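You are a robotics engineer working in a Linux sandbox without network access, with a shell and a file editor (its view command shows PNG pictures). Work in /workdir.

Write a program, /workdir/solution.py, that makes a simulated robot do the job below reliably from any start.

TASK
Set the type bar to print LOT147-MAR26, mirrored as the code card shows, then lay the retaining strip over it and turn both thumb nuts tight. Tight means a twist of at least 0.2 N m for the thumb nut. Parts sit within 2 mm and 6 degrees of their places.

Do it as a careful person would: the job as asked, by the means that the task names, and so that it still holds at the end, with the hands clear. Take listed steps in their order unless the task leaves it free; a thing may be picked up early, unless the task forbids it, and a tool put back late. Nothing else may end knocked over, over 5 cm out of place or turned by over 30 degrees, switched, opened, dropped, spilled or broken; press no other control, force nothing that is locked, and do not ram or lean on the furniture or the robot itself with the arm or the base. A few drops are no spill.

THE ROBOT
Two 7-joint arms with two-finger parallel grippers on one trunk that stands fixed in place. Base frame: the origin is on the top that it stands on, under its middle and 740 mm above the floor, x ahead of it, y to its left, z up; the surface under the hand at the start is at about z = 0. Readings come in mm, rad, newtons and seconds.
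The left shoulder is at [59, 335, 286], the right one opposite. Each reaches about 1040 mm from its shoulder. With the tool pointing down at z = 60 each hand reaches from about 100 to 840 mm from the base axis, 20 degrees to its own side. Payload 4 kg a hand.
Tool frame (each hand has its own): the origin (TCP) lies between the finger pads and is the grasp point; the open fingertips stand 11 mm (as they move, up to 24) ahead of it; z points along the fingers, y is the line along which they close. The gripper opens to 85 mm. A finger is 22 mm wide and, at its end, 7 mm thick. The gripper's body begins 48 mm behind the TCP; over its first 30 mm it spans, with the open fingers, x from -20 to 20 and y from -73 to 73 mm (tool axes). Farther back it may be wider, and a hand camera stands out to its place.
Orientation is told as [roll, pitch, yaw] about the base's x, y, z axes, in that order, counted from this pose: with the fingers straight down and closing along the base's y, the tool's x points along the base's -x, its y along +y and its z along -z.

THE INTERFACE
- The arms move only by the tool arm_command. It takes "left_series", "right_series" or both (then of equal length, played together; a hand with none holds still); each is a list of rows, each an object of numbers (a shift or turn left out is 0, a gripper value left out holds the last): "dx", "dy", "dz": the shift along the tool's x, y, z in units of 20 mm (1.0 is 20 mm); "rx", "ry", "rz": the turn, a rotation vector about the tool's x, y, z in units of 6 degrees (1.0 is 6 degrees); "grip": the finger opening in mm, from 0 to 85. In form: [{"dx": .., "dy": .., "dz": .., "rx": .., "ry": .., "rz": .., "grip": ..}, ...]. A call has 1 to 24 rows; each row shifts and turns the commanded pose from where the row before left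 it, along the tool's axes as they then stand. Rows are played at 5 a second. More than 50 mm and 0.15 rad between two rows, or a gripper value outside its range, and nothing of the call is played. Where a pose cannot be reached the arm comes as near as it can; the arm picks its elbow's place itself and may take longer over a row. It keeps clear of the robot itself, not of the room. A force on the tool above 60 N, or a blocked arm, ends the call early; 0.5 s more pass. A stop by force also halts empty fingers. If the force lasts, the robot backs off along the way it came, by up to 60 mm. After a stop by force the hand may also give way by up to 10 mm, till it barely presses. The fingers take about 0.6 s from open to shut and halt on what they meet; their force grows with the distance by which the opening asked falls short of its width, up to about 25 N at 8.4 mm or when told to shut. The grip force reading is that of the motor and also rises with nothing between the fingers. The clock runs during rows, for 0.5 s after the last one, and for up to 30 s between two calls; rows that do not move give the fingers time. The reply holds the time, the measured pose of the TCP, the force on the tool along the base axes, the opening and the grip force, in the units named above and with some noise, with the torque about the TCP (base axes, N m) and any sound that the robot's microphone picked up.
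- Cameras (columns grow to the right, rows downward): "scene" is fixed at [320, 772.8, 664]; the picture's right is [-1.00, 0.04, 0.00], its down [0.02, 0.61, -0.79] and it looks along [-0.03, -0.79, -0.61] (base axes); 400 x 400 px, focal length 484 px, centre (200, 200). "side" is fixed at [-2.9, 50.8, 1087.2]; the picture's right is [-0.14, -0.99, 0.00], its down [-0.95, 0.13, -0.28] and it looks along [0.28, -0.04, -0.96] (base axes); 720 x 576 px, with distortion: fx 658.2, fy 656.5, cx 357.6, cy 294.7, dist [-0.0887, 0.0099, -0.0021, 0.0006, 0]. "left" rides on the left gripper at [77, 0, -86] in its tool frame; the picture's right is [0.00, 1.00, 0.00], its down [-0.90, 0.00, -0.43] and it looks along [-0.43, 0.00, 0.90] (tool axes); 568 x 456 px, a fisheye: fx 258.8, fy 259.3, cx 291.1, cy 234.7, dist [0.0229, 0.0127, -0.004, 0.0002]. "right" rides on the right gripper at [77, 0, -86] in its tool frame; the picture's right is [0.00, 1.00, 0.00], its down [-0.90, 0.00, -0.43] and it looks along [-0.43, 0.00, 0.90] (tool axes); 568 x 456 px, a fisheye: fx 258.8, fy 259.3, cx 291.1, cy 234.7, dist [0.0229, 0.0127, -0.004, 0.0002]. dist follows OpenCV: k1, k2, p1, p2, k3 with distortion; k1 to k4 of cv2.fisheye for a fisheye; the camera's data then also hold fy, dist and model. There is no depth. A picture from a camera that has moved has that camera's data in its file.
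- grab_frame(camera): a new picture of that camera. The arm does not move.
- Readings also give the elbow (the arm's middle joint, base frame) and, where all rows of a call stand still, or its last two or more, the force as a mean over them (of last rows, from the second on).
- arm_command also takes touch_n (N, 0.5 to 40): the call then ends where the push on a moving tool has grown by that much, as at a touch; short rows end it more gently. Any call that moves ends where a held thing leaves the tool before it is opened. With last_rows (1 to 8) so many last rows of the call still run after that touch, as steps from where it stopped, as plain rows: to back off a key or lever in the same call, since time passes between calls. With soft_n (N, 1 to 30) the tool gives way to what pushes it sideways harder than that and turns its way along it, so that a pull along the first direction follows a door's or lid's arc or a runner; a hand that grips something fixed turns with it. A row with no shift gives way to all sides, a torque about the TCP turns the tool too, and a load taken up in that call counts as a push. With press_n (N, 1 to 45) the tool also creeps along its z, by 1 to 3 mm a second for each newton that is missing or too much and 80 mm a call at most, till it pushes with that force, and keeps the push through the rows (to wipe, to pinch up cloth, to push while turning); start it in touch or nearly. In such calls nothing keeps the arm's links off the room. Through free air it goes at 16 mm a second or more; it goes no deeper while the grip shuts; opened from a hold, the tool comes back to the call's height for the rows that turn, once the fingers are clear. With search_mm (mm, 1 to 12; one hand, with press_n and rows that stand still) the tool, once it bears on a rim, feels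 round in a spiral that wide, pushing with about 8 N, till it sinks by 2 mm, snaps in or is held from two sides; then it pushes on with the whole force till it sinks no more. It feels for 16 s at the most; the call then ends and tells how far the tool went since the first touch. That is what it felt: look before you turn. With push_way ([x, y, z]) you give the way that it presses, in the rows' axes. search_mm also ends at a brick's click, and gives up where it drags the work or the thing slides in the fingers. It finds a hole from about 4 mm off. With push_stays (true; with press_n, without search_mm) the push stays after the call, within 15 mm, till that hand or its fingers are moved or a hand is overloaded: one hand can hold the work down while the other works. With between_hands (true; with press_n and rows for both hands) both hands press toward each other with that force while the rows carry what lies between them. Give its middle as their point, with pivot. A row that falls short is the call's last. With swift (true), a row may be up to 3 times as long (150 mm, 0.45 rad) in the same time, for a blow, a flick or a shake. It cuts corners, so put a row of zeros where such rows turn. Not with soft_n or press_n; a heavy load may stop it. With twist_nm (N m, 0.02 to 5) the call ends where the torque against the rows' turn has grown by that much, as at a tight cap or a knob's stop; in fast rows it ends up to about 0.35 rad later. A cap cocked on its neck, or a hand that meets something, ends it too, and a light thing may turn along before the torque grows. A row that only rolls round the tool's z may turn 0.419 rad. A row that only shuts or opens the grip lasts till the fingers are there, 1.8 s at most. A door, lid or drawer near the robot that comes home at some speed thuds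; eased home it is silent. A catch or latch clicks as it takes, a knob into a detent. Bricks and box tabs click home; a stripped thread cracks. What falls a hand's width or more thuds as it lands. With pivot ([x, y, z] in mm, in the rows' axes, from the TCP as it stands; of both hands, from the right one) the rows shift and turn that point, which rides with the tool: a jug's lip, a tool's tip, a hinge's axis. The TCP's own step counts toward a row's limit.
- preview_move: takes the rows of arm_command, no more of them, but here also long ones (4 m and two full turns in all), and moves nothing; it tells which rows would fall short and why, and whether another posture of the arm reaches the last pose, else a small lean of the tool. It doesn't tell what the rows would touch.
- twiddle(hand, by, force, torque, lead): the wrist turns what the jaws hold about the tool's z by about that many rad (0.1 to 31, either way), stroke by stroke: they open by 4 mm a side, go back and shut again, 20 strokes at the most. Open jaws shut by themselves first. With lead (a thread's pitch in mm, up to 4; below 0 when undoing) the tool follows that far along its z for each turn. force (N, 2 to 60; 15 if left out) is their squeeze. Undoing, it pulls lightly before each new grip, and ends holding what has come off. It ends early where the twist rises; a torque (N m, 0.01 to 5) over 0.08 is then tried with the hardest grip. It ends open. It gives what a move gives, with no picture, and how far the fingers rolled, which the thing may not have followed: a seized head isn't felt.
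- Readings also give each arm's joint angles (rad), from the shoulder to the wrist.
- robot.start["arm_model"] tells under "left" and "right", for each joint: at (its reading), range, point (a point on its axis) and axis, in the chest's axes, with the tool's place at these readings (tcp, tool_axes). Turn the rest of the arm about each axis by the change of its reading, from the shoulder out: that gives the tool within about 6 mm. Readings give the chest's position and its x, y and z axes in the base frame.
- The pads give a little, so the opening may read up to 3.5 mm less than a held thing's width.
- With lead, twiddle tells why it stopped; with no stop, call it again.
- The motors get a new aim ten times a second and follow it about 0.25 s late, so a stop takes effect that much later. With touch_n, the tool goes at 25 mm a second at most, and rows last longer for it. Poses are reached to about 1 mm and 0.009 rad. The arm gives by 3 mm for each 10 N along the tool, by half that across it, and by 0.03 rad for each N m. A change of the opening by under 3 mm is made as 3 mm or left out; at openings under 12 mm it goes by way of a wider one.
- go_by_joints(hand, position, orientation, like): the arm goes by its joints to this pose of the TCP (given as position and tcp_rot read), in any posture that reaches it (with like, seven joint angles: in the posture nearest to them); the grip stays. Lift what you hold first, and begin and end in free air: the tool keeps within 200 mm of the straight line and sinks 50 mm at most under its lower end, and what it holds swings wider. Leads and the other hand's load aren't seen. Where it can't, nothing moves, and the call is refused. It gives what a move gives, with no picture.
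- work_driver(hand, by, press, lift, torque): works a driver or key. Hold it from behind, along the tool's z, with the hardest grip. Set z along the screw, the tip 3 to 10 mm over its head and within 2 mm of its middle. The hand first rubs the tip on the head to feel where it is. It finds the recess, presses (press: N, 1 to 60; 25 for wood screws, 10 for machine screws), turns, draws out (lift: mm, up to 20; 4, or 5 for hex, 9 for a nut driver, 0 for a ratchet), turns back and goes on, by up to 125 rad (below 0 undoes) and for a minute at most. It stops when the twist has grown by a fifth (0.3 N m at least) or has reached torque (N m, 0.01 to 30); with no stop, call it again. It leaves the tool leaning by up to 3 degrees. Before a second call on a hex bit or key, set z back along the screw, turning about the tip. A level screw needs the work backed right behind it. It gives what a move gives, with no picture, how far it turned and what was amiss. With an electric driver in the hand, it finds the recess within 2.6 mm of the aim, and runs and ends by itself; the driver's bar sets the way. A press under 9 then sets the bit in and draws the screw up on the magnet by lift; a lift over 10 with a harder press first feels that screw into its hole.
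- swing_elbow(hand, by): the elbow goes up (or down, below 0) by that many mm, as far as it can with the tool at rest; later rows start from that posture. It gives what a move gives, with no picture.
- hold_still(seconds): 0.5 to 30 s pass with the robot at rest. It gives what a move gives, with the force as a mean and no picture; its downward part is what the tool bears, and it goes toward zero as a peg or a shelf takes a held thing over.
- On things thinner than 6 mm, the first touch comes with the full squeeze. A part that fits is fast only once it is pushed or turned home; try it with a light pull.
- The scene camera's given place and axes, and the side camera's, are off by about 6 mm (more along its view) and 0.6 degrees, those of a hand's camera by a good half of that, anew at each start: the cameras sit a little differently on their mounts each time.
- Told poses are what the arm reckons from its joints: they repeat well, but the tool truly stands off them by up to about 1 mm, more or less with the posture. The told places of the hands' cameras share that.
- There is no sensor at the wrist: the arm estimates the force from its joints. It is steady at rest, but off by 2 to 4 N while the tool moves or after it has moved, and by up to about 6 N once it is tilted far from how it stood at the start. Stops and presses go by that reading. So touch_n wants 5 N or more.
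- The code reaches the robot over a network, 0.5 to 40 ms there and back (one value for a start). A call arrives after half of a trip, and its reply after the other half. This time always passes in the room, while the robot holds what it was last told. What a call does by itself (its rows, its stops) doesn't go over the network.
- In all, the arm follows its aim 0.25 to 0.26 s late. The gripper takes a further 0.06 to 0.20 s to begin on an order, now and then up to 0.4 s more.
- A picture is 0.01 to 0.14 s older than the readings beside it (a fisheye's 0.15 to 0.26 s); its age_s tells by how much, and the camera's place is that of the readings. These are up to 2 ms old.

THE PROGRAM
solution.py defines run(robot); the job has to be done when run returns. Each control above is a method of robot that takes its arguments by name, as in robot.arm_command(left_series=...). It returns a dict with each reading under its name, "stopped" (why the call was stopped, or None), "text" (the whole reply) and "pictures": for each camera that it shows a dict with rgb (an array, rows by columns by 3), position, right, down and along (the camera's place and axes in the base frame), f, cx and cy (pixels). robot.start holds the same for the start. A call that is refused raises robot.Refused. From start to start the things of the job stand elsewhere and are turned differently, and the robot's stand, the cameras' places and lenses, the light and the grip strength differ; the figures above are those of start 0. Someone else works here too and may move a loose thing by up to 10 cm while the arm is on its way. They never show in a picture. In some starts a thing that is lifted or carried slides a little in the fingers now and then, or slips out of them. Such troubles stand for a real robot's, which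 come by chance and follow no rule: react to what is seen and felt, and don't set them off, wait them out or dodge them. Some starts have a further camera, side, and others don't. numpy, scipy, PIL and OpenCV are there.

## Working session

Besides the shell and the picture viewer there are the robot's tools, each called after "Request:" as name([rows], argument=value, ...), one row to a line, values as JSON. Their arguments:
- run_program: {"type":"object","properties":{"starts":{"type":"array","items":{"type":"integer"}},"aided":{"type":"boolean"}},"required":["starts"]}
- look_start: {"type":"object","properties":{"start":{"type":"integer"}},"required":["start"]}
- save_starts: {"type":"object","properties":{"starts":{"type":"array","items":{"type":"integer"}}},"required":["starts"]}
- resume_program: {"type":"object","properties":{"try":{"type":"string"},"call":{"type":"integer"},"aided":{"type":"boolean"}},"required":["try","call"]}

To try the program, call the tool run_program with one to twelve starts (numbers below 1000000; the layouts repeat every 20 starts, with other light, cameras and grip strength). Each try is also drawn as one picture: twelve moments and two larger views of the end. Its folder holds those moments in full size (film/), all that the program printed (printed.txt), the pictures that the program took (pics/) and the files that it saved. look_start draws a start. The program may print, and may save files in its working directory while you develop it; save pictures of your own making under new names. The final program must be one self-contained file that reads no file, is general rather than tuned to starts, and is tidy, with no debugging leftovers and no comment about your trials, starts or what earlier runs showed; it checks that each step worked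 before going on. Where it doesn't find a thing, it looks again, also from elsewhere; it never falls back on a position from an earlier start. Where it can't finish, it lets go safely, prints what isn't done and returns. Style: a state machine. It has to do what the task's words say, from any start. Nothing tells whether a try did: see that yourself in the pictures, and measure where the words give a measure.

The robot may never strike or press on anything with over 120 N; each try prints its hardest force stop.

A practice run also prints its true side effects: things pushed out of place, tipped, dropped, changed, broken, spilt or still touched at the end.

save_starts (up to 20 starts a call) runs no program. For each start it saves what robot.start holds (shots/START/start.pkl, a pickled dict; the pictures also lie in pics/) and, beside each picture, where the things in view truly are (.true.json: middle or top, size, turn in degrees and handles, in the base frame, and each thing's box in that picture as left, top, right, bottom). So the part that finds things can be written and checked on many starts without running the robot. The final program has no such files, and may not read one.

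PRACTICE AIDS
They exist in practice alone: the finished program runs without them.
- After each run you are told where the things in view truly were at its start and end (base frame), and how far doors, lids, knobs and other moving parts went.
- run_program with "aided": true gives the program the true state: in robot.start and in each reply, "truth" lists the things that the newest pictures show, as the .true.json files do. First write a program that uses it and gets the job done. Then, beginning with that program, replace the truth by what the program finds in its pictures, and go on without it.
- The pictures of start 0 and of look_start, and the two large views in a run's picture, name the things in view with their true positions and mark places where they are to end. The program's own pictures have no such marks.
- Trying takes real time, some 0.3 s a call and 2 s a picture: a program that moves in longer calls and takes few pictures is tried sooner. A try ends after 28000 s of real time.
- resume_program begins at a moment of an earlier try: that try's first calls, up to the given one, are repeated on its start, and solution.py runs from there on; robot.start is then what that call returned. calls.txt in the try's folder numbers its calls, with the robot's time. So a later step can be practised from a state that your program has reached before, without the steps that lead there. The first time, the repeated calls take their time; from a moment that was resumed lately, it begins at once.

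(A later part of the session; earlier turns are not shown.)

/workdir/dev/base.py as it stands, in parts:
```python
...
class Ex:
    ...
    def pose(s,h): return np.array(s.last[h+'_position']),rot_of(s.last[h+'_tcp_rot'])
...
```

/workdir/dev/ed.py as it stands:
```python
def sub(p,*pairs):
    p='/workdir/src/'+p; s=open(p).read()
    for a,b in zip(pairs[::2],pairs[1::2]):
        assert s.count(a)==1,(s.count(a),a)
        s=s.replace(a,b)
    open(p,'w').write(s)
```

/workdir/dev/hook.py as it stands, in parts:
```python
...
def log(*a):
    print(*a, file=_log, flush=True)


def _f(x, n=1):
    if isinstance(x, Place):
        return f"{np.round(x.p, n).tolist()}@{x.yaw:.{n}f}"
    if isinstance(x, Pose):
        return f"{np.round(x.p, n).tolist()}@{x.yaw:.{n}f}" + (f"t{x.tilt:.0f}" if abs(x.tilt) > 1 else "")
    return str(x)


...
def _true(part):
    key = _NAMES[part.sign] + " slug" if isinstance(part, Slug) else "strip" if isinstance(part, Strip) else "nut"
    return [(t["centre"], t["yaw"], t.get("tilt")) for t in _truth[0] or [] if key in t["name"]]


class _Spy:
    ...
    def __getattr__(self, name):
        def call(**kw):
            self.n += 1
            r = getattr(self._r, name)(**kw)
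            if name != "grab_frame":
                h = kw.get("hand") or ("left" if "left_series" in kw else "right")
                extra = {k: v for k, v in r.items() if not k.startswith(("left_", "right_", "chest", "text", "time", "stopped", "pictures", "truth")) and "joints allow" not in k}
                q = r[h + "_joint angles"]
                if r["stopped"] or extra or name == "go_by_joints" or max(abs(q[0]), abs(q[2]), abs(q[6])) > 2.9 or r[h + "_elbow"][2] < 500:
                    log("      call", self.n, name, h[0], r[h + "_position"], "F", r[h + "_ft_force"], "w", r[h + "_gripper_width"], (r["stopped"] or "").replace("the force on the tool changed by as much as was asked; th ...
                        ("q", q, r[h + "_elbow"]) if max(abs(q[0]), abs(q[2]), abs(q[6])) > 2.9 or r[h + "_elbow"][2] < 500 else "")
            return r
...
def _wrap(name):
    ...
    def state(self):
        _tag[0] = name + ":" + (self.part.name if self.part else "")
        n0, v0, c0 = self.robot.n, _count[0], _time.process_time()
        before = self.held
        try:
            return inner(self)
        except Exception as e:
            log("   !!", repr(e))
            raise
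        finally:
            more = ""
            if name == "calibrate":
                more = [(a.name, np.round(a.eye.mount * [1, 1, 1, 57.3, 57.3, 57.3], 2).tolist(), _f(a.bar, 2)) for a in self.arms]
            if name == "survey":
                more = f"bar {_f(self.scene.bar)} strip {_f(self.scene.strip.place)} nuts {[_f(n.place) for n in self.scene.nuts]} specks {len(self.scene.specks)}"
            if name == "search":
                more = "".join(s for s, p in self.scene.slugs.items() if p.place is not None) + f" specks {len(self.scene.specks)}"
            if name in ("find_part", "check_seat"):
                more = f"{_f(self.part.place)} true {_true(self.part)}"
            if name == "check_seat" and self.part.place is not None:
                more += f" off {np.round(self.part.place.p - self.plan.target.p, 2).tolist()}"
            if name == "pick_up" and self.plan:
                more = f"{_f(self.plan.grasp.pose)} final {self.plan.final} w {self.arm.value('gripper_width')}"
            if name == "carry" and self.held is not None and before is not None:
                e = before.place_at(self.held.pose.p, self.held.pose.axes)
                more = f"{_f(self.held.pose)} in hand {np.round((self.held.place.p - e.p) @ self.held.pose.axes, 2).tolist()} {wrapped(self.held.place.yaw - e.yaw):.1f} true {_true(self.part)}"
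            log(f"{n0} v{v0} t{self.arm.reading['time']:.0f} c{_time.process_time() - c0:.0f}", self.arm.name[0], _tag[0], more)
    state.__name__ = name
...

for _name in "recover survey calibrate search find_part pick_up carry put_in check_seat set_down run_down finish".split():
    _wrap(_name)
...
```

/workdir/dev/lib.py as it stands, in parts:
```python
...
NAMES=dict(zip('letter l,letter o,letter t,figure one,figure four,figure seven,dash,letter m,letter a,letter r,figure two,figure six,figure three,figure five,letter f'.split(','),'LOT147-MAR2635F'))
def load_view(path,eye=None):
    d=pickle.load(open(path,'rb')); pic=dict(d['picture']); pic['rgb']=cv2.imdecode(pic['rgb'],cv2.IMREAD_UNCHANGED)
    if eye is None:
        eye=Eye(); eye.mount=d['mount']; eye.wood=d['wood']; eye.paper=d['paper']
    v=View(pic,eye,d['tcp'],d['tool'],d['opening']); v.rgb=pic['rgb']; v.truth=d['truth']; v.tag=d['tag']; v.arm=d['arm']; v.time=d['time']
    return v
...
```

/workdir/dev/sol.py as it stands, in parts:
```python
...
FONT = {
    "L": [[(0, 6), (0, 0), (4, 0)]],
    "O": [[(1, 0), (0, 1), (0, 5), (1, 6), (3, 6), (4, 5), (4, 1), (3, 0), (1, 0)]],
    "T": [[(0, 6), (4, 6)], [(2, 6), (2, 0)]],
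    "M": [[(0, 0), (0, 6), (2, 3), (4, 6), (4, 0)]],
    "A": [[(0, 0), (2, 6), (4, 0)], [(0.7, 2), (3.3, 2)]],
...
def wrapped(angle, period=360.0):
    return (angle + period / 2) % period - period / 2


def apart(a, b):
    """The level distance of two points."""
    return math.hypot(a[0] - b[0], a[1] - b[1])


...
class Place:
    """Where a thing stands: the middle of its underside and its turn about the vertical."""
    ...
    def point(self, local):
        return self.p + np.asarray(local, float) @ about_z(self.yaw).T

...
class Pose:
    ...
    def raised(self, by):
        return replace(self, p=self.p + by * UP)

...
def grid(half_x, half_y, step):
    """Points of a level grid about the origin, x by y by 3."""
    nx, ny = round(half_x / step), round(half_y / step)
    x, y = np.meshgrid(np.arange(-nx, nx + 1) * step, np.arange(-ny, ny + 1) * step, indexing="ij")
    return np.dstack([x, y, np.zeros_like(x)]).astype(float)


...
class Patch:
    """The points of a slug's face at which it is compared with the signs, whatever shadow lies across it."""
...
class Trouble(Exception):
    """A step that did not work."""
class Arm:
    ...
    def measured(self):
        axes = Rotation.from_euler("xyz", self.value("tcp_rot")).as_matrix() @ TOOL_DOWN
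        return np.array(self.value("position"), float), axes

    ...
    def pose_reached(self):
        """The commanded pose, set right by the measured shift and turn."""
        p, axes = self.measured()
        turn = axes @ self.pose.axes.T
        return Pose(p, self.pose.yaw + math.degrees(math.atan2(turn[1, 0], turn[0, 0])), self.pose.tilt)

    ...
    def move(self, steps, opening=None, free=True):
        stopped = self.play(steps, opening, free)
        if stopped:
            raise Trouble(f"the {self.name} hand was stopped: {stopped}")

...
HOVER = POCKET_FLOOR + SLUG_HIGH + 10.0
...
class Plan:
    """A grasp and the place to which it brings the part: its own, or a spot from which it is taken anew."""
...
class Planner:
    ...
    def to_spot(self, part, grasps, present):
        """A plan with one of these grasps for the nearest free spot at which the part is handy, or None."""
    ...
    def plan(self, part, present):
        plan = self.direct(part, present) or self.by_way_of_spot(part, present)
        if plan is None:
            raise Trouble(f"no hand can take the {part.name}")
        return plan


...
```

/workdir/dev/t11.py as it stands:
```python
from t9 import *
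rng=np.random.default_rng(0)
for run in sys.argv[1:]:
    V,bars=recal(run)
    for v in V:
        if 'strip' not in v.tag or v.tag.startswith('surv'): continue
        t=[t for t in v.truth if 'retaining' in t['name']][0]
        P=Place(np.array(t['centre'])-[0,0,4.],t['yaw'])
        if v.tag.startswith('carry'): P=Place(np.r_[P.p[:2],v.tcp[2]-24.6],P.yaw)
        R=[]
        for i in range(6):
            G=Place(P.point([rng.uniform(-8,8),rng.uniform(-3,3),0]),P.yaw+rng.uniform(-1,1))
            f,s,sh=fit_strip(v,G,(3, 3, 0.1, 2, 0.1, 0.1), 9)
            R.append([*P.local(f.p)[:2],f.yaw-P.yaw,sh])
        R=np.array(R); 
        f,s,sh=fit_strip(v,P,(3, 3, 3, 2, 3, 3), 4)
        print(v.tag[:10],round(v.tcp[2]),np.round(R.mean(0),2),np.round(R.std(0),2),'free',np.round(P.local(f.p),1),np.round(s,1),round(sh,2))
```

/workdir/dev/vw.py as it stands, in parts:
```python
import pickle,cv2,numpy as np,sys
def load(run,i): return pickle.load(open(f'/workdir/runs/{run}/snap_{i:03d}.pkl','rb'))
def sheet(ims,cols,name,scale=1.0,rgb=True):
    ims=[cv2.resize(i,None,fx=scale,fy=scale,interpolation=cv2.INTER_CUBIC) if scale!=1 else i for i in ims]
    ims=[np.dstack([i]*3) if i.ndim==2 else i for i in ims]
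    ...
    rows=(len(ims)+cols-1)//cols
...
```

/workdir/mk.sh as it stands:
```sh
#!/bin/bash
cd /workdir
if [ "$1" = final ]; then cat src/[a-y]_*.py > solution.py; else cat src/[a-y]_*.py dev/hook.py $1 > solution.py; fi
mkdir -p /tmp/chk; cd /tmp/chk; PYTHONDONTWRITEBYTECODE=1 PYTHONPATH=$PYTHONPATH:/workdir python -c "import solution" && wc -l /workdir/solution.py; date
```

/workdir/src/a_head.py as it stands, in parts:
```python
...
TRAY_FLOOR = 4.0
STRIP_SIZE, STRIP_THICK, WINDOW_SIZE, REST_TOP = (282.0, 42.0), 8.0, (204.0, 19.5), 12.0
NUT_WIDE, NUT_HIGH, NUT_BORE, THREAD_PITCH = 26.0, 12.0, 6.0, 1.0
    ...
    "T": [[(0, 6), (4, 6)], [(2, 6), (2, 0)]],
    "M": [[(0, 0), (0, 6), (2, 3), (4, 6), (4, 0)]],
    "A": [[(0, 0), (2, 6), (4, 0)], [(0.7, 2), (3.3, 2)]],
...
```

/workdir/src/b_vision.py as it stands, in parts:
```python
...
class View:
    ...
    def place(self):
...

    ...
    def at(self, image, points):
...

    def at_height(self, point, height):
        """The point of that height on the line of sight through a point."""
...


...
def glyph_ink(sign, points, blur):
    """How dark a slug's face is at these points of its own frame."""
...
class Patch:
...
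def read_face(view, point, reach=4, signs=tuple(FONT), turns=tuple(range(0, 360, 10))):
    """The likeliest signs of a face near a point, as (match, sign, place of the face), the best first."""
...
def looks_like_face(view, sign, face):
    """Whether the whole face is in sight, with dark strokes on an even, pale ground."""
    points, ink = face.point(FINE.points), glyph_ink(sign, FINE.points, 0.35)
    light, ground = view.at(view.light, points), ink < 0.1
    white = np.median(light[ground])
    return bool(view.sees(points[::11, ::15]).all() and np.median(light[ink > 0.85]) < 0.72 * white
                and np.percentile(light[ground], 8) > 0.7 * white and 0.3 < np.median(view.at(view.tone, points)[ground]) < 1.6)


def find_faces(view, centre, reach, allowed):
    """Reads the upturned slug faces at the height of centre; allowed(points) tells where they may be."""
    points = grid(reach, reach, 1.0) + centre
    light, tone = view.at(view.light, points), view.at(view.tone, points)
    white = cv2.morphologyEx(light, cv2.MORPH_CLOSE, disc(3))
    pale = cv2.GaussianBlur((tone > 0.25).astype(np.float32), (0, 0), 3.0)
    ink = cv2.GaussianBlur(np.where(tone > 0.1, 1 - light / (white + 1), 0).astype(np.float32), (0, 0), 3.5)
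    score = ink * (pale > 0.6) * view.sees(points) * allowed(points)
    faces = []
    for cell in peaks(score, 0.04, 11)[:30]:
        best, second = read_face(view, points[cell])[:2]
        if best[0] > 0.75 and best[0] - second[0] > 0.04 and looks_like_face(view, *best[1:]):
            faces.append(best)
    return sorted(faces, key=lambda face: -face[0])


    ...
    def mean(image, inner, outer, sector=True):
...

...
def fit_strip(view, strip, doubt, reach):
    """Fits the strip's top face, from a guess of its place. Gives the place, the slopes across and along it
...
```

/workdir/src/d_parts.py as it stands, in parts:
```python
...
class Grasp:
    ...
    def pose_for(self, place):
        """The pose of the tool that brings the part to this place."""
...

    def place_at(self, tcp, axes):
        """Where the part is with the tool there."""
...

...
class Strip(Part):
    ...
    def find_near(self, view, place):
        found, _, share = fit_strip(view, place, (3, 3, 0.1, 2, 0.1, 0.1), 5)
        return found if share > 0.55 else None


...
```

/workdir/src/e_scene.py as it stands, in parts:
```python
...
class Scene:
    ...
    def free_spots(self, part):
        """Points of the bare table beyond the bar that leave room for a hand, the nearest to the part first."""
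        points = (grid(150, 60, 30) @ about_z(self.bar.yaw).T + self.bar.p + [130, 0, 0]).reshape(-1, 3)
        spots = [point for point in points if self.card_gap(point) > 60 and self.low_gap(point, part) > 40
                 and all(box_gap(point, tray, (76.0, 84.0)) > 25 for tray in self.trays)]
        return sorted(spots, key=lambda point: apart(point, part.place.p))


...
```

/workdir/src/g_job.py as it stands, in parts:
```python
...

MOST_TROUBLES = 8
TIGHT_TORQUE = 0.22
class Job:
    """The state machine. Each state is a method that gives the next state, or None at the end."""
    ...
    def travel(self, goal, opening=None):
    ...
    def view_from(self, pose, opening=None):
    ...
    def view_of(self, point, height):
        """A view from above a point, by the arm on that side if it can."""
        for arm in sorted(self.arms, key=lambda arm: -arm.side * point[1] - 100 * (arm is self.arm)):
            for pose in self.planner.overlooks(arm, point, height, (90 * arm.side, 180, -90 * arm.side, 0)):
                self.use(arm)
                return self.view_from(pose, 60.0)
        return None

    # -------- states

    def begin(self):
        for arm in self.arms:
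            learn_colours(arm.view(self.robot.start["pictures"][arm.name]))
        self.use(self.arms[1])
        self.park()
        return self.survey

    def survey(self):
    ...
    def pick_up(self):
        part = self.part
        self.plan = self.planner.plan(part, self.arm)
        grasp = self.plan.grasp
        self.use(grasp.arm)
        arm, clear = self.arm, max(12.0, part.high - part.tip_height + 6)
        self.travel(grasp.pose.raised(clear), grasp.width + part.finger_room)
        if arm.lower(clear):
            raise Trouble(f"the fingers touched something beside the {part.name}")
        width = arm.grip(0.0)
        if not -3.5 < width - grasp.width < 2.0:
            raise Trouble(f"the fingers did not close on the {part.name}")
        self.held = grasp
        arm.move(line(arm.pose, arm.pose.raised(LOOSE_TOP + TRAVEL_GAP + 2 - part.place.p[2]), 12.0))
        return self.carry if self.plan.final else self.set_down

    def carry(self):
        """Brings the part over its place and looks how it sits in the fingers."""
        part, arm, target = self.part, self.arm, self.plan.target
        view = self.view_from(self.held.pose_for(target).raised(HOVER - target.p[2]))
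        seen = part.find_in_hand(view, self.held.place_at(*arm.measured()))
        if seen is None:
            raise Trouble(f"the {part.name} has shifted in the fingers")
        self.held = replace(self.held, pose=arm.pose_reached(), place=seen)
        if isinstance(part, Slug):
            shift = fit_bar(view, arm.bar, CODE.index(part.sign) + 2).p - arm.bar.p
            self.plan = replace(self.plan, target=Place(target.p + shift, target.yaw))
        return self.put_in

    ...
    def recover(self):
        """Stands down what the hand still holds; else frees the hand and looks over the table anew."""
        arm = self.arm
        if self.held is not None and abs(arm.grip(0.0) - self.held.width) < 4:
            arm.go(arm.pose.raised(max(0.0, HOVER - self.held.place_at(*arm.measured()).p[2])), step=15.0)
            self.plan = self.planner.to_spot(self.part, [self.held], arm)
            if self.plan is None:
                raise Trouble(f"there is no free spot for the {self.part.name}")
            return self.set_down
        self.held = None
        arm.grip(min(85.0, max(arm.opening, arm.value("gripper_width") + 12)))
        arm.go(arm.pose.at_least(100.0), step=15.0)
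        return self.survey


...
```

```bash
cd /workdir/dev; sed -i 's/(204.0, 19.5)/(205.8, 19.5)/' ../src/a_head.py; python t11.py 014_start43 014_start48 014_start42 | grep -v "^014"
```

```text
find_part: 220 [0.03 0.29 0.01 1.  ] [0. 0. 0. 0.] free [-0.1  0.3  0.4] [ 0.3 -0.2] 1.0
find_part: 75 [-0.11  0.15  0.07  0.98] [0.01 0.   0.   0.  ] free [-0.1  0.3  0. ] [ 1.6 -0.1] 0.98
carry:reta 90 [-0.08  0.06  0.    0.72] [0.   0.03 0.02 0.05] free [-0.3  0.2  1.3] [0.5 0.1] 0.95
find_part: 220 [-0.19  0.4  -0.22  1.  ] [0. 0. 0. 0.] free [-0.3  0.4 -0.3] [ 0.1 -0.1] 1.0
find_part: 75 [ 0.14  0.49 -0.14  1.  ] [0. 0. 0. 0.] free [0.1 0.7 0.4] [1.9 0.1] 1.0
carry:reta 91 [ 0.25 -0.37 -0.12  0.71] [0.   0.06 0.04 0.03] free [ 0.1 -0.5  1.5] [0.8 0.5] 0.88
check_seat 104 [ 0.58  0.63 -0.17  0.52] [0. 0. 0. 0.] free [ 0.8  0.7 -0.8] [-0.5  0.3] 0.6
find_part: 220 [0.61 0.21 0.03 1.  ] [0. 0. 0. 0.] free [0.6 0.3 0.1] [ 0.4 -0.1] 1.0
find_part: 75 [0.45 0.07 0.04 1.  ] [0.01 0.   0.   0.  ] free [ 0.4  0.1 -0. ] [ 0.5 -0.1] 1.0
carry:reta 91 [ 0.42 -0.25  0.1   0.82] [0.   0.01 0.01 0.01] free [ 0.4 -0.2  0.1] [0.7 0.2] 0.82
find_part: 220 [0.55 0.95 0.33 1.  ] [0. 0. 0. 0.] free [ 0.6  0.9 -0.1] [-0.  0.] 1.0
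find_part: 74 [0.01 0.18 0.33 1.  ] [0. 0. 0. 0.] free [-0.   0.3  0.1] [ 0.8 -0.2] 1.0
carry:reta 90 [-0.47  0.27 -0.01  0.82] [0.   0.01 0.01 0.01] free [-0.5  0.3  0.4] [-0.2 -0.1] 0.82
find_part: 220 [0.01 0.58 0.27 1.  ] [0. 0. 0. 0.] free [ 0.1  0.7 -0.3] [0.8 0. ] 1.0
find_part: 75 [-0.23 -0.13  0.27  1.  ] [0. 0. 0. 0.] free [-0.3 -0.1  0. ] [ 0.7 -0.2] 1.0
carry:reta 90 [-0.07 -0.44  0.28  0.74] [0.57 0.02 0.01 0.04] free [ 0.3 -0.3 -0.5] [0.3 0.2] 0.82
find_part: 220 [0.5  0.12 0.24 1.  ] [0. 0. 0. 0.] free [ 0.4  0.1 -0.1] [-0.  -0.2] 1.0
find_part: 75 [ 0.33 -0.39  0.24  1.  ] [0. 0. 0. 0.] free [ 0.3 -0.3  0.4] [ 0.8 -0.1] 1.0
carry:reta 90 [-0.42 -0.42  0.29  0.76] [0.   0.02 0.02 0.02] free [-0.4 -0.2  0.1] [3.9 0. ] 0.86
find_part: 220 [0.85 0.46 0.07 0.96] [0. 0. 0. 0.] free [ 0.6  0.4 -0. ] [-0.5 -0.2] 0.96
find_part: 75 [ 0.45 -0.15  0.09  1.  ] [0. 0. 0. 0.] free [ 0.4 -0.1  0.1] [ 0.3 -0.1] 1.0
carry:reta 90 [ 0.29 -0.12  0.19  0.83] [0.   0.03 0.02 0.02] free [0.2 0.1 0.4] [ 2.7 -0.1] 0.91
find_part: 220 [0.52 0.26 0.21 1.  ] [0. 0. 0. 0.] free [ 0.3  0.3 -0.3] [ 0.3 -0.3] 1.0
find_part: 75 [ 0.27 -0.48  0.24  1.  ] [0. 0. 0. 0.] free [ 0.2 -0.4  0.2] [ 0.9 -0.2] 1.0
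carry:reta 91 [0.21 0.17 0.21 0.83] [0.   0.02 0.01 0.02] free [ 0.3  0.3 -0.1] [1.  0.3] 0.82
check_seat 104 [ 0.58 -0.06  0.14  0.62] [0.   0.01 0.   0.  ] free [ 0.7 -0.  -0.7] [-0.3 -0. ] 0.71
find_part: 220 [ 0.19  0.33 -0.09  0.96] [0. 0. 0. 0.] free [-0.3  0.4 -0.2] [ 0.4 -0.5] 1.0
find_part: 75 [-0.32  0.3  -0.04  1.  ] [0. 0. 0. 0.] free [-0.5  0.3  0.5] [ 0.1 -0.1] 0.98
carry:reta 91 [-0.5   0.12 -0.31  0.95] [0.   0.02 0.01 0.02] free [-0.6  0.1  0.8] [-0.2  0.4] 0.95
check_seat 104 [-0.48  0.7  -0.28  0.65] [0. 0. 0. 0.] free [-0.4  0.8 -1. ] [-0.4 -0.3] 0.67
```

```bash
cd /workdir/dev; ls -la --time-style=full-iso ../runs/014_start4*/view_000.pkl ../runs/014_start4*/log.txt | awk '{print $7,$9}'; ls ../runs/014_start42 | grep -v view_; cat ed.py; grep -n "grab_frame" -A3 ../dev/*.py | grep -v "hook\|sol.py" | head -20; python - <<'E'
import pickle
s=pickle.load(open('/workdir/shots/0/start.pkl','rb')); print(s.keys())
E
```

```text
12:44:25.705414373 ../runs/014_start41/log.txt
12:24:43.264355120 ../runs/014_start41/view_000.pkl
12:48:16.665422333 ../runs/014_start42/log.txt
12:24:39.671112408 ../runs/014_start42/view_000.pkl
12:46:59.601419677 ../runs/014_start43/log.txt
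12:24:42.024878778 ../runs/014_start43/view_000.pkl
12:50:35.793427128 ../runs/014_start48/log.txt
12:24:42.539356373 ../runs/014_start48/view_000.pkl
calls.txt
film
film.png
log.txt
pics
printed.txt
solution.py
def sub(p,*pairs):
    p='/workdir/src/'+p; s=open(p).read()
    for a,b in zip(pairs[::2],pairs[1::2]):
        assert s.count(a)==1,(s.count(a),a)
        s=s.replace(a,b)
    open(p,'w').write(s)
../dev/base.py:38:        r=s.r.grab_frame(camera=cam)
../dev/base.py-39-        p=dict(r['pictures'][cam])
../dev/base.py-40-        if cam in('left','right'):
../dev/base.py-41-            p['tcp']=np.array(r.get(cam+'_position',s.last[cam+'_position'])); p['rpy']=np.array(r.get(cam+'_tcp_rot',s.last[cam+'_tcp_rot']))
--
--
--
dict_keys(['stopped', 'text', 'time', 'left_position', 'left_tcp_rot', 'left_ft_force', 'left_ft_torque', 'left_gripper_width', 'left_grasp_force', 'left_joint angles', 'left_elbow', 'right_position', 'right_tcp_rot', 'right_ft_force', 'right_ft_torque', 'right_gripper_width', 'right_grasp_force', 'right_joint angles', 'right_elbow', 'chest position', 'chest axes', 'pictures', 'arm_model'])
```

```bash
cd /workdir/dev; python - <<'E'
from ed import sub
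sub('b_vision.py','''np.median(light[ink > 0.85]) < 0.72 * white
                and np.percentile(light[ground], 8) > 0.7 * white and''','''np.median(light[ink > 0.85]) < 0.5 * white
                and np.percentile(light[ground], 8) > 0.55 * white and''')
sub('d_parts.py','''        found, _, share = fit_strip(view, place, (3, 3, 0.1, 2, 0.1, 0.1), 5)
        return found if share > 0.55 else None
''','''        found, _, share = fit_strip(view, place, (3, 3, 0.1, 2, 0.1, 0.1), 8)
        return found if share > 0.4 else None

    def find_in_hand(self, view, place):
        found, slopes, share = fit_strip(view, place, (3, 3, 1, 2, 0.5, 2), 5)
        return Place(np.r_[found.p[:2], place.p[2]], found.yaw) if share > 0.5 and abs(slopes[1]) < 2 else None
''')
sub('g_job.py','''        self.held = grasp
        arm.move(''','''        self.held = grasp
        if self.plan.final:
            self.look_in_hand(6.0)
        arm.move(''','''        part, arm, target = self.part, self.arm, self.plan.target
        view = self.view_from(self.held.pose_for(target).raised(HOVER - target.p[2]))
        seen = part.find_in_hand(view, self.held.place_at(*arm.measured()), )
''' if False else '''        view = self.view_from(self.held.pose_for(target).raised(HOVER - target.p[2]))
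        seen = part.find_in_hand(view, self.held.place_at(*arm.measured()))
        if seen is None:
            raise Trouble(f"the {part.name} has shifted in the fingers")
        self.held = replace(self.held, pose=arm.pose_reached(), place=seen)
''','''        self.travel(self.held.pose_for(target).raised(HOVER - target.p[2]))
        view = self.look_in_hand(1.2)
''','''    # -------- states
''','''    def look_in_hand(self, allowed):
        """Notes how the part sits in the fingers, which may differ by that much from what was known."""
        view, expected = self.arm.view(), self.held.place_at(*self.arm.measured())
        seen = self.part.find_in_hand(view, expected)
        if seen is None or apart(seen.p, expected.p) > allowed:
            raise Trouble(f"the {self.part.name} has shifted in the fingers")
        self.held = replace(self.held, pose=self.arm.pose_reached(), place=seen)
        return view

    # -------- states
''','''            self.plan = self.planner.to_spot(self.part, [self.held], arm)
            if self.plan is None:
                raise Trouble(f"there is no free spot for the {self.part.name}")
''','''            self.plan = self.planner.to_spot(self.part, [self.held], arm) or Plan(0.0, self.held, self.part.place, False)
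''','MOST_TROUBLES = 8','MOST_TROUBLES = 14')
sub('e_scene.py','''        """Points of the bare table beyond the bar that leave room for a hand, the nearest to the part first."""
''','''        """Points of the bare table beyond the bar that leave room for a hand, the nearest to the part first."""
        if part is self.strip:
            return []
''')
s=open('hook.py').read()
s=s.replace('''            if name == "carry" and self.held is not None and before is not None:
                e = before.place_at(self.held.pose.p, self.held.pose.axes)
                more = f"{_f(self.held.pose)} in hand {np.round((self.held.place.p - e.p) @ self.held.pose.axes, 2).tolist()} {wrapped(self.held.place.yaw - e.yaw):.1f} true {_true(self.part)}"
''','')
s=s.replace('''for _name in "recover''','''_inner_look = Job.look_in_hand


def _look(self, allowed):
    before = self.held
    try:
        return _inner_look(self, allowed)
    finally:
        e = before.place_at(*self.arm.measured())
        log(f"      in hand at {_f(self.arm.pose_reached())} exp {_f(e)} moved {np.round((self.held.place.p - e.p) @ self.held.pose.axes, 2).tolist() if self.held is not before else None} {wrapped(self.held.place.yaw - e.yaw):.1f} true {_true(self.part)}")


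Job.look_in_hand = _look
for _name in "recover''')
s=s.replace('''            if name != "grab_frame":
''','''            if name == "grab_frame" and self.n < 6:
                log("grab keys", list(r))
            if name != "grab_frame":
''')
s=s.replace('''"strip" if isinstance''','''"retaining strip" if isinstance''')
open('hook.py','w').write(s)
E
cd ..; ./mk.sh; python - <<'E'
import pickle,numpy as np
R=pickle.load(open('/tmp/faces.pkl','rb'))
import sys; sys.path.insert(0,'/workdir/dev')
F=[r for r in R if not r[2] and r[7] and r[5]>0.75 and r[6]>0.04 and r[8]<0.5 and r[9]>0.55 and 0.3<r[10]<1.6 and not (r[1] in '35F' and r[5]>0.88)]
print(len(F))
for r in sorted(F,key=lambda r:-r[5]):
    if not r[3] and abs(r[11][0]-240)>45: print(r[0][14:],r[1],r[3],*np.round([r[4],r[5],r[6],r[8],r[9],r[10]],2),np.round(r[11]))
E
```

```text
1575 /workdir/solution.py
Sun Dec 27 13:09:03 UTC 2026
198
014_start48/view_037.pkl - False 122.34 0.91 0.14 0.36 0.95 0.31 [192. 141.  37.]
014_start41/view_016.pkl - False 87.62 0.87 0.08 0.35 0.76 0.77 [ 310. -264.   37.]
014_start41/view_031.pkl - False 86.42 0.86 0.11 0.4 0.73 0.65 [307.  56.  37.]
014_start41/view_016.pkl - False 68.0 0.86 0.1 0.25 0.69 0.8 [ 295. -280.   37.]
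014_start42/view_028.pkl - False 91.47 0.85 0.1 0.31 0.69 0.42 [313. 105.  37.]
014_start42/view_015.pkl - False 83.58 0.85 0.09 0.35 0.65 0.59 [ 298. -228.   37.]
014_start41/view_016.pkl - False 69.49 0.84 0.05 0.3 0.7 0.75 [ 301. -280.   37.]
013_start42/view_015.pkl - False 74.36 0.84 0.09 0.33 0.62 0.7 [ 312. -217.   37.]
013_start42/view_029.pkl - False 119.53 0.84 0.11 0.33 0.73 0.34 [315.  40.  37.]
014_start48/view_016.pkl - False 122.63 0.83 0.08 0.47 0.67 1.0 [ 533. -316.   37.]
014_start42/view_028.pkl - False 97.79 0.83 0.1 0.34 0.67 0.35 [313.  94.  37.]
014_start42/view_020.pkl - False 81.36 0.83 0.08 0.34 0.65 0.64 [ 310. -207.   37.]
014_start48/view_028.pkl - False 54.27 0.83 0.11 0.32 0.69 0.36 [307.  47.  37.]
014_start42/view_021.pkl - False 61.84 0.83 0.09 0.38 0.64 1.01 [ 437. -196.   37.]
013_start42/view_028.pkl - False 100.55 0.82 0.08 0.31 0.65 0.38 [313.  90.  37.]
014_start42/view_017.pkl - False 63.25 0.82 0.08 0.39 0.64 0.97 [ 447. -196.   37.]
013_start42/view_016.pkl - False 115.64 0.82 0.07 0.49 0.67 0.97 [ 547. -281.   37.]
013_start42/view_021.pkl - False 80.02 0.82 0.09 0.29 0.58 0.63 [ 314. -204.   37.]
013_start42/view_020.pkl - False 78.2 0.82 0.08 0.37 0.64 0.6 [ 311. -212.   37.]
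014_start42/view_016.pkl - False 114.97 0.82 0.08 0.5 0.7 0.98 [ 546. -286.   37.]
013_start42/view_021.pkl - False 60.51 0.82 0.08 0.36 0.71 0.63 [ 314. -150.   37.]
014_start48/view_028.pkl - False 48.8 0.82 0.1 0.34 0.69 0.45 [307.  55.  37.]
014_start48/view_016.pkl - False 110.55 0.82 0.07 0.48 0.69 0.96 [ 524. -367.   37.]
013_start42/view_029.pkl - False 74.74 0.82 0.1 0.29 0.62 0.31 [315.  86.  37.]
013_start42/view_021.pkl - False 61.71 0.81 0.08 0.36 0.63 0.85 [ 436. -196.   37.]
013_start42/view_017.pkl - False 63.07 0.81 0.09 0.33 0.6 1.02 [ 448. -196.   37.]
013_start42/view_017.pkl - False 107.27 0.81 0.08 0.49 0.65 0.96 [ 539. -301.   37.]
014_start41/view_031.pkl - False 108.33 0.81 0.09 0.38 0.67 0.49 [308.  31.  37.]
014_start41/view_023.pkl - False 56.06 0.81 0.08 0.28 0.59 0.59 [ 314. -227.   37.]
014_start42/view_016.pkl - False 107.31 0.81 0.06 0.45 0.65 0.98 [ 539. -303.   37.]
014_start42/view_017.pkl - False 104.54 0.8 0.07 0.46 0.63 0.96 [ 536. -308.   37.]
014_start42/view_021.pkl - False 76.76 0.8 0.07 0.33 0.57 0.45 [ 315. -209.   37.]
013_start42/view_016.pkl - False 96.4 0.8 0.05 0.4 0.56 0.95 [ 525. -339.   37.]
013_start42/view_021.pkl - False 65.89 0.8 0.05 0.38 0.72 0.68 [ 314. -168.   37.]
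014_start42/view_021.pkl - False 61.29 0.8 0.04 0.37 0.67 0.59 [ 315. -151.   37.]
014_start48/view_016.pkl - False 106.28 0.79 0.04 0.42 0.62 0.93 [ 519. -392.   37.]
014_start42/view_021.pkl - False 80.45 0.79 0.06 0.35 0.61 0.65 [ 315. -195.   37.]
013_start42/view_029.pkl - False 108.71 0.79 0.07 0.33 0.64 0.31 [315.  51.  37.]
014_start42/view_021.pkl - False 65.64 0.79 0.05 0.39 0.68 0.64 [ 315. -165.   37.]
014_start41/view_026.pkl - False 54.99 0.78 0.05 0.44 0.67 0.6 [298.  87.  37.]
014_start41/view_022.pkl - False 54.08 0.78 0.05 0.35 0.66 0.71 [ 312. -190.   37.]
014_start42/view_029.pkl - False 88.83 0.78 0.05 0.33 0.58 0.37 [315.  71.  37.]
014_start41/view_023.pkl - False 56.76 0.77 0.05 0.27 0.57 0.72 [ 314. -199.   37.]
014_start41/view_022.pkl - False 54.01 0.77 0.05 0.32 0.61 0.68 [ 312. -242.   37.]
014_start43/view_029.pkl 6 False 143.86 0.76 0.09 0.32 0.88 0.96 [557. 144.  37.]
014_start43/view_028.pkl - False 131.01 0.76 0.1 0.31 0.67 0.94 [543. 201.  37.]
014_start48/view_021.pkl - False 76.47 0.76 0.06 0.17 0.58 0.86 [ 427. -251.   37.]
014_start42/view_040.pkl 6 False 121.2 0.76 0.07 0.43 0.85 0.97 [515. 288.  37.]
```

```bash
cd /workdir; python - <<'E'
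import pickle,numpy as np
R=pickle.load(open('/tmp/faces.pkl','rb'))
for s in 'LOT147-MAR26':
    T=[r for r in R if r[2] and r[7] and not r[3] and r[1]==s]
    print(s,len(T),[np.round(np.percentile([r[i] for r in T],[0,10,50]),2).tolist() for i in (5,6,9)], round(max(r[8] for r in T),2))
E
```

```text
L 11 [[0.91, 0.95, 0.96], [0.09, 0.19, 0.25], [0.86, 0.89, 0.92]] 0.24
O 29 [[0.91, 0.92, 0.96], [0.14, 0.17, 0.21], [0.76, 0.78, 0.92]] 0.33
T 15 [[0.95, 0.96, 0.97], [0.02, 0.03, 0.1], [0.82, 0.85, 0.92]] 0.26
1 20 [[0.94, 0.96, 0.97], [0.07, 0.08, 0.1], [0.86, 0.87, 0.92]] 0.22
4 23 [[0.91, 0.93, 0.95], [0.08, 0.09, 0.11], [0.73, 0.82, 0.87]] 0.2
7 23 [[0.95, 0.96, 0.97], [0.09, 0.1, 0.16], [0.82, 0.86, 0.91]] 0.24
- 22 [[0.92, 0.93, 0.95], [0.09, 0.1, 0.15], [0.92, 0.94, 0.96]] 0.29
M 47 [[0.77, 0.82, 0.88], [0.01, 0.07, 0.15], [0.66, 0.72, 0.89]] 0.24
A 32 [[0.89, 0.91, 0.94], [0.04, 0.05, 0.07], [0.64, 0.71, 0.87]] 0.28
R 49 [[0.84, 0.89, 0.92], [0.14, 0.25, 0.27], [0.59, 0.65, 0.76]] 0.27
2 45 [[0.91, 0.94, 0.96], [0.15, 0.16, 0.19], [0.69, 0.81, 0.87]] 0.28
6 66 [[0.87, 0.92, 0.95], [0.18, 0.24, 0.3], [0.6, 0.71, 0.8]] 0.23
```

```bash
cd /workdir/dev; cat > t13.py <<'E'
from lib import *
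R=pickle.load(open('/tmp/faces.pkl','rb'))
ims=[]
g=grid(8,10,0.1)
for s in 'MAR6T4':
    T=[r for r in R if r[2] and r[7] and not r[3] and r[1]==s and 'find' in load_view(r[0]).tag][:40]
    acc=[]
    for r in T:
        v=load_view(r[0]); t=[t for t in v.truth if NAMES.get(t['name'].replace(' slug',''))==s][0]
        p=v.at_height(r[11],t['centre'][2]+16.2)
        if apart(p,v.place)>60: continue
        a,b,f=read_face(v,p,3,[s])[0]
        im=v.at(v.light,f.point(g)); acc.append(im/np.percentile(im,90))
    im=np.clip(np.mean(acc,0)*220,0,255).astype(np.uint8); im=cv2.cvtColor(im,cv2.COLOR_GRAY2RGB)
    im[np.abs(glyph_ink(s,g,0.35)-0.5)<0.04]=(255,0,0)
    ims.append(cv2.resize(np.ascontiguousarray(np.rot90(im)[:, ::-1]),None,fx=1.3,fy=1.3)); print(s,len(acc))
sheet(ims,6,'a.png')
E
python t13.py
```

```text
M 18
A 17
R 20
6 12
T 5
4 7
```

View /workdir/v/a.png

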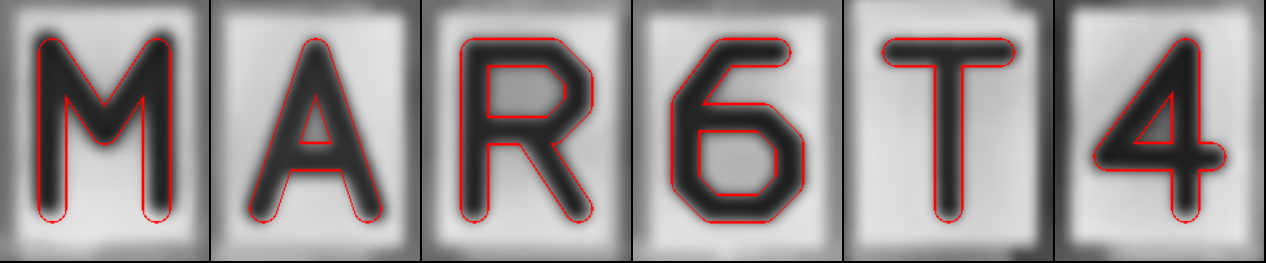

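```bash
cd /workdir/dev; cat > t14.py <<'E'
from lib import *
import sol
R=pickle.load(open('/tmp/faces.pkl','rb'))
T=[r for r in R if r[2] and r[7] and not r[3] and r[1]=='M']
V=[(load_view(r[0]),r[11]) for r in T]
for y in (3,2.75,2.5,2.25,2):
    sol.FONT['M']=[[(0, 0), (0, 6), (2, y), (4, 6), (4, 0)]]
    sol.COARSE, sol.FINE = Patch(6, 8, 1.0, 0.5), Patch(5.5, 7.5, 0.5, 0.35)
    print(y,np.round(np.percentile([read_face(v,p,3,['M'])[0][0] for v,p in V],[0,10,50,90]),3))
E
python t14.py
```

```text
3 [0.774 0.818 0.879 0.893]
2.75 [0.784 0.83  0.888 0.903]
2.5 [0.79  0.835 0.889 0.905]
2.25 [0.782 0.832 0.884 0.9  ]
2 [0.77  0.82  0.874 0.888]
```

```bash
cd /workdir/dev; python - <<'E'
from ed import sub
sub('a_head.py','(0, 6), (2, 3), (4, 6)','(0, 6), (2, 2.6), (4, 6)')
sub('b_vision.py','''    white = np.median(light[ground])
''','''    white, evenness = np.median(light[ground]), 0.85 if sign == "-" else 0.55
''','''np.percentile(light[ground], 8) > 0.55 * white and 0.3 <''','''np.percentile(light[ground], 8) > evenness * white and 0.35 <''',
'''best[0] > 0.75 and best[0] - second[0] > 0.04 and''','''best[0] > 0.77 and 1 - second[0] > 1.2 * (1 - best[0]) and''')
E
cd ..; ./mk.sh
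```

```text
1575 /workdir/solution.py
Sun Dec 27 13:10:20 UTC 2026
```

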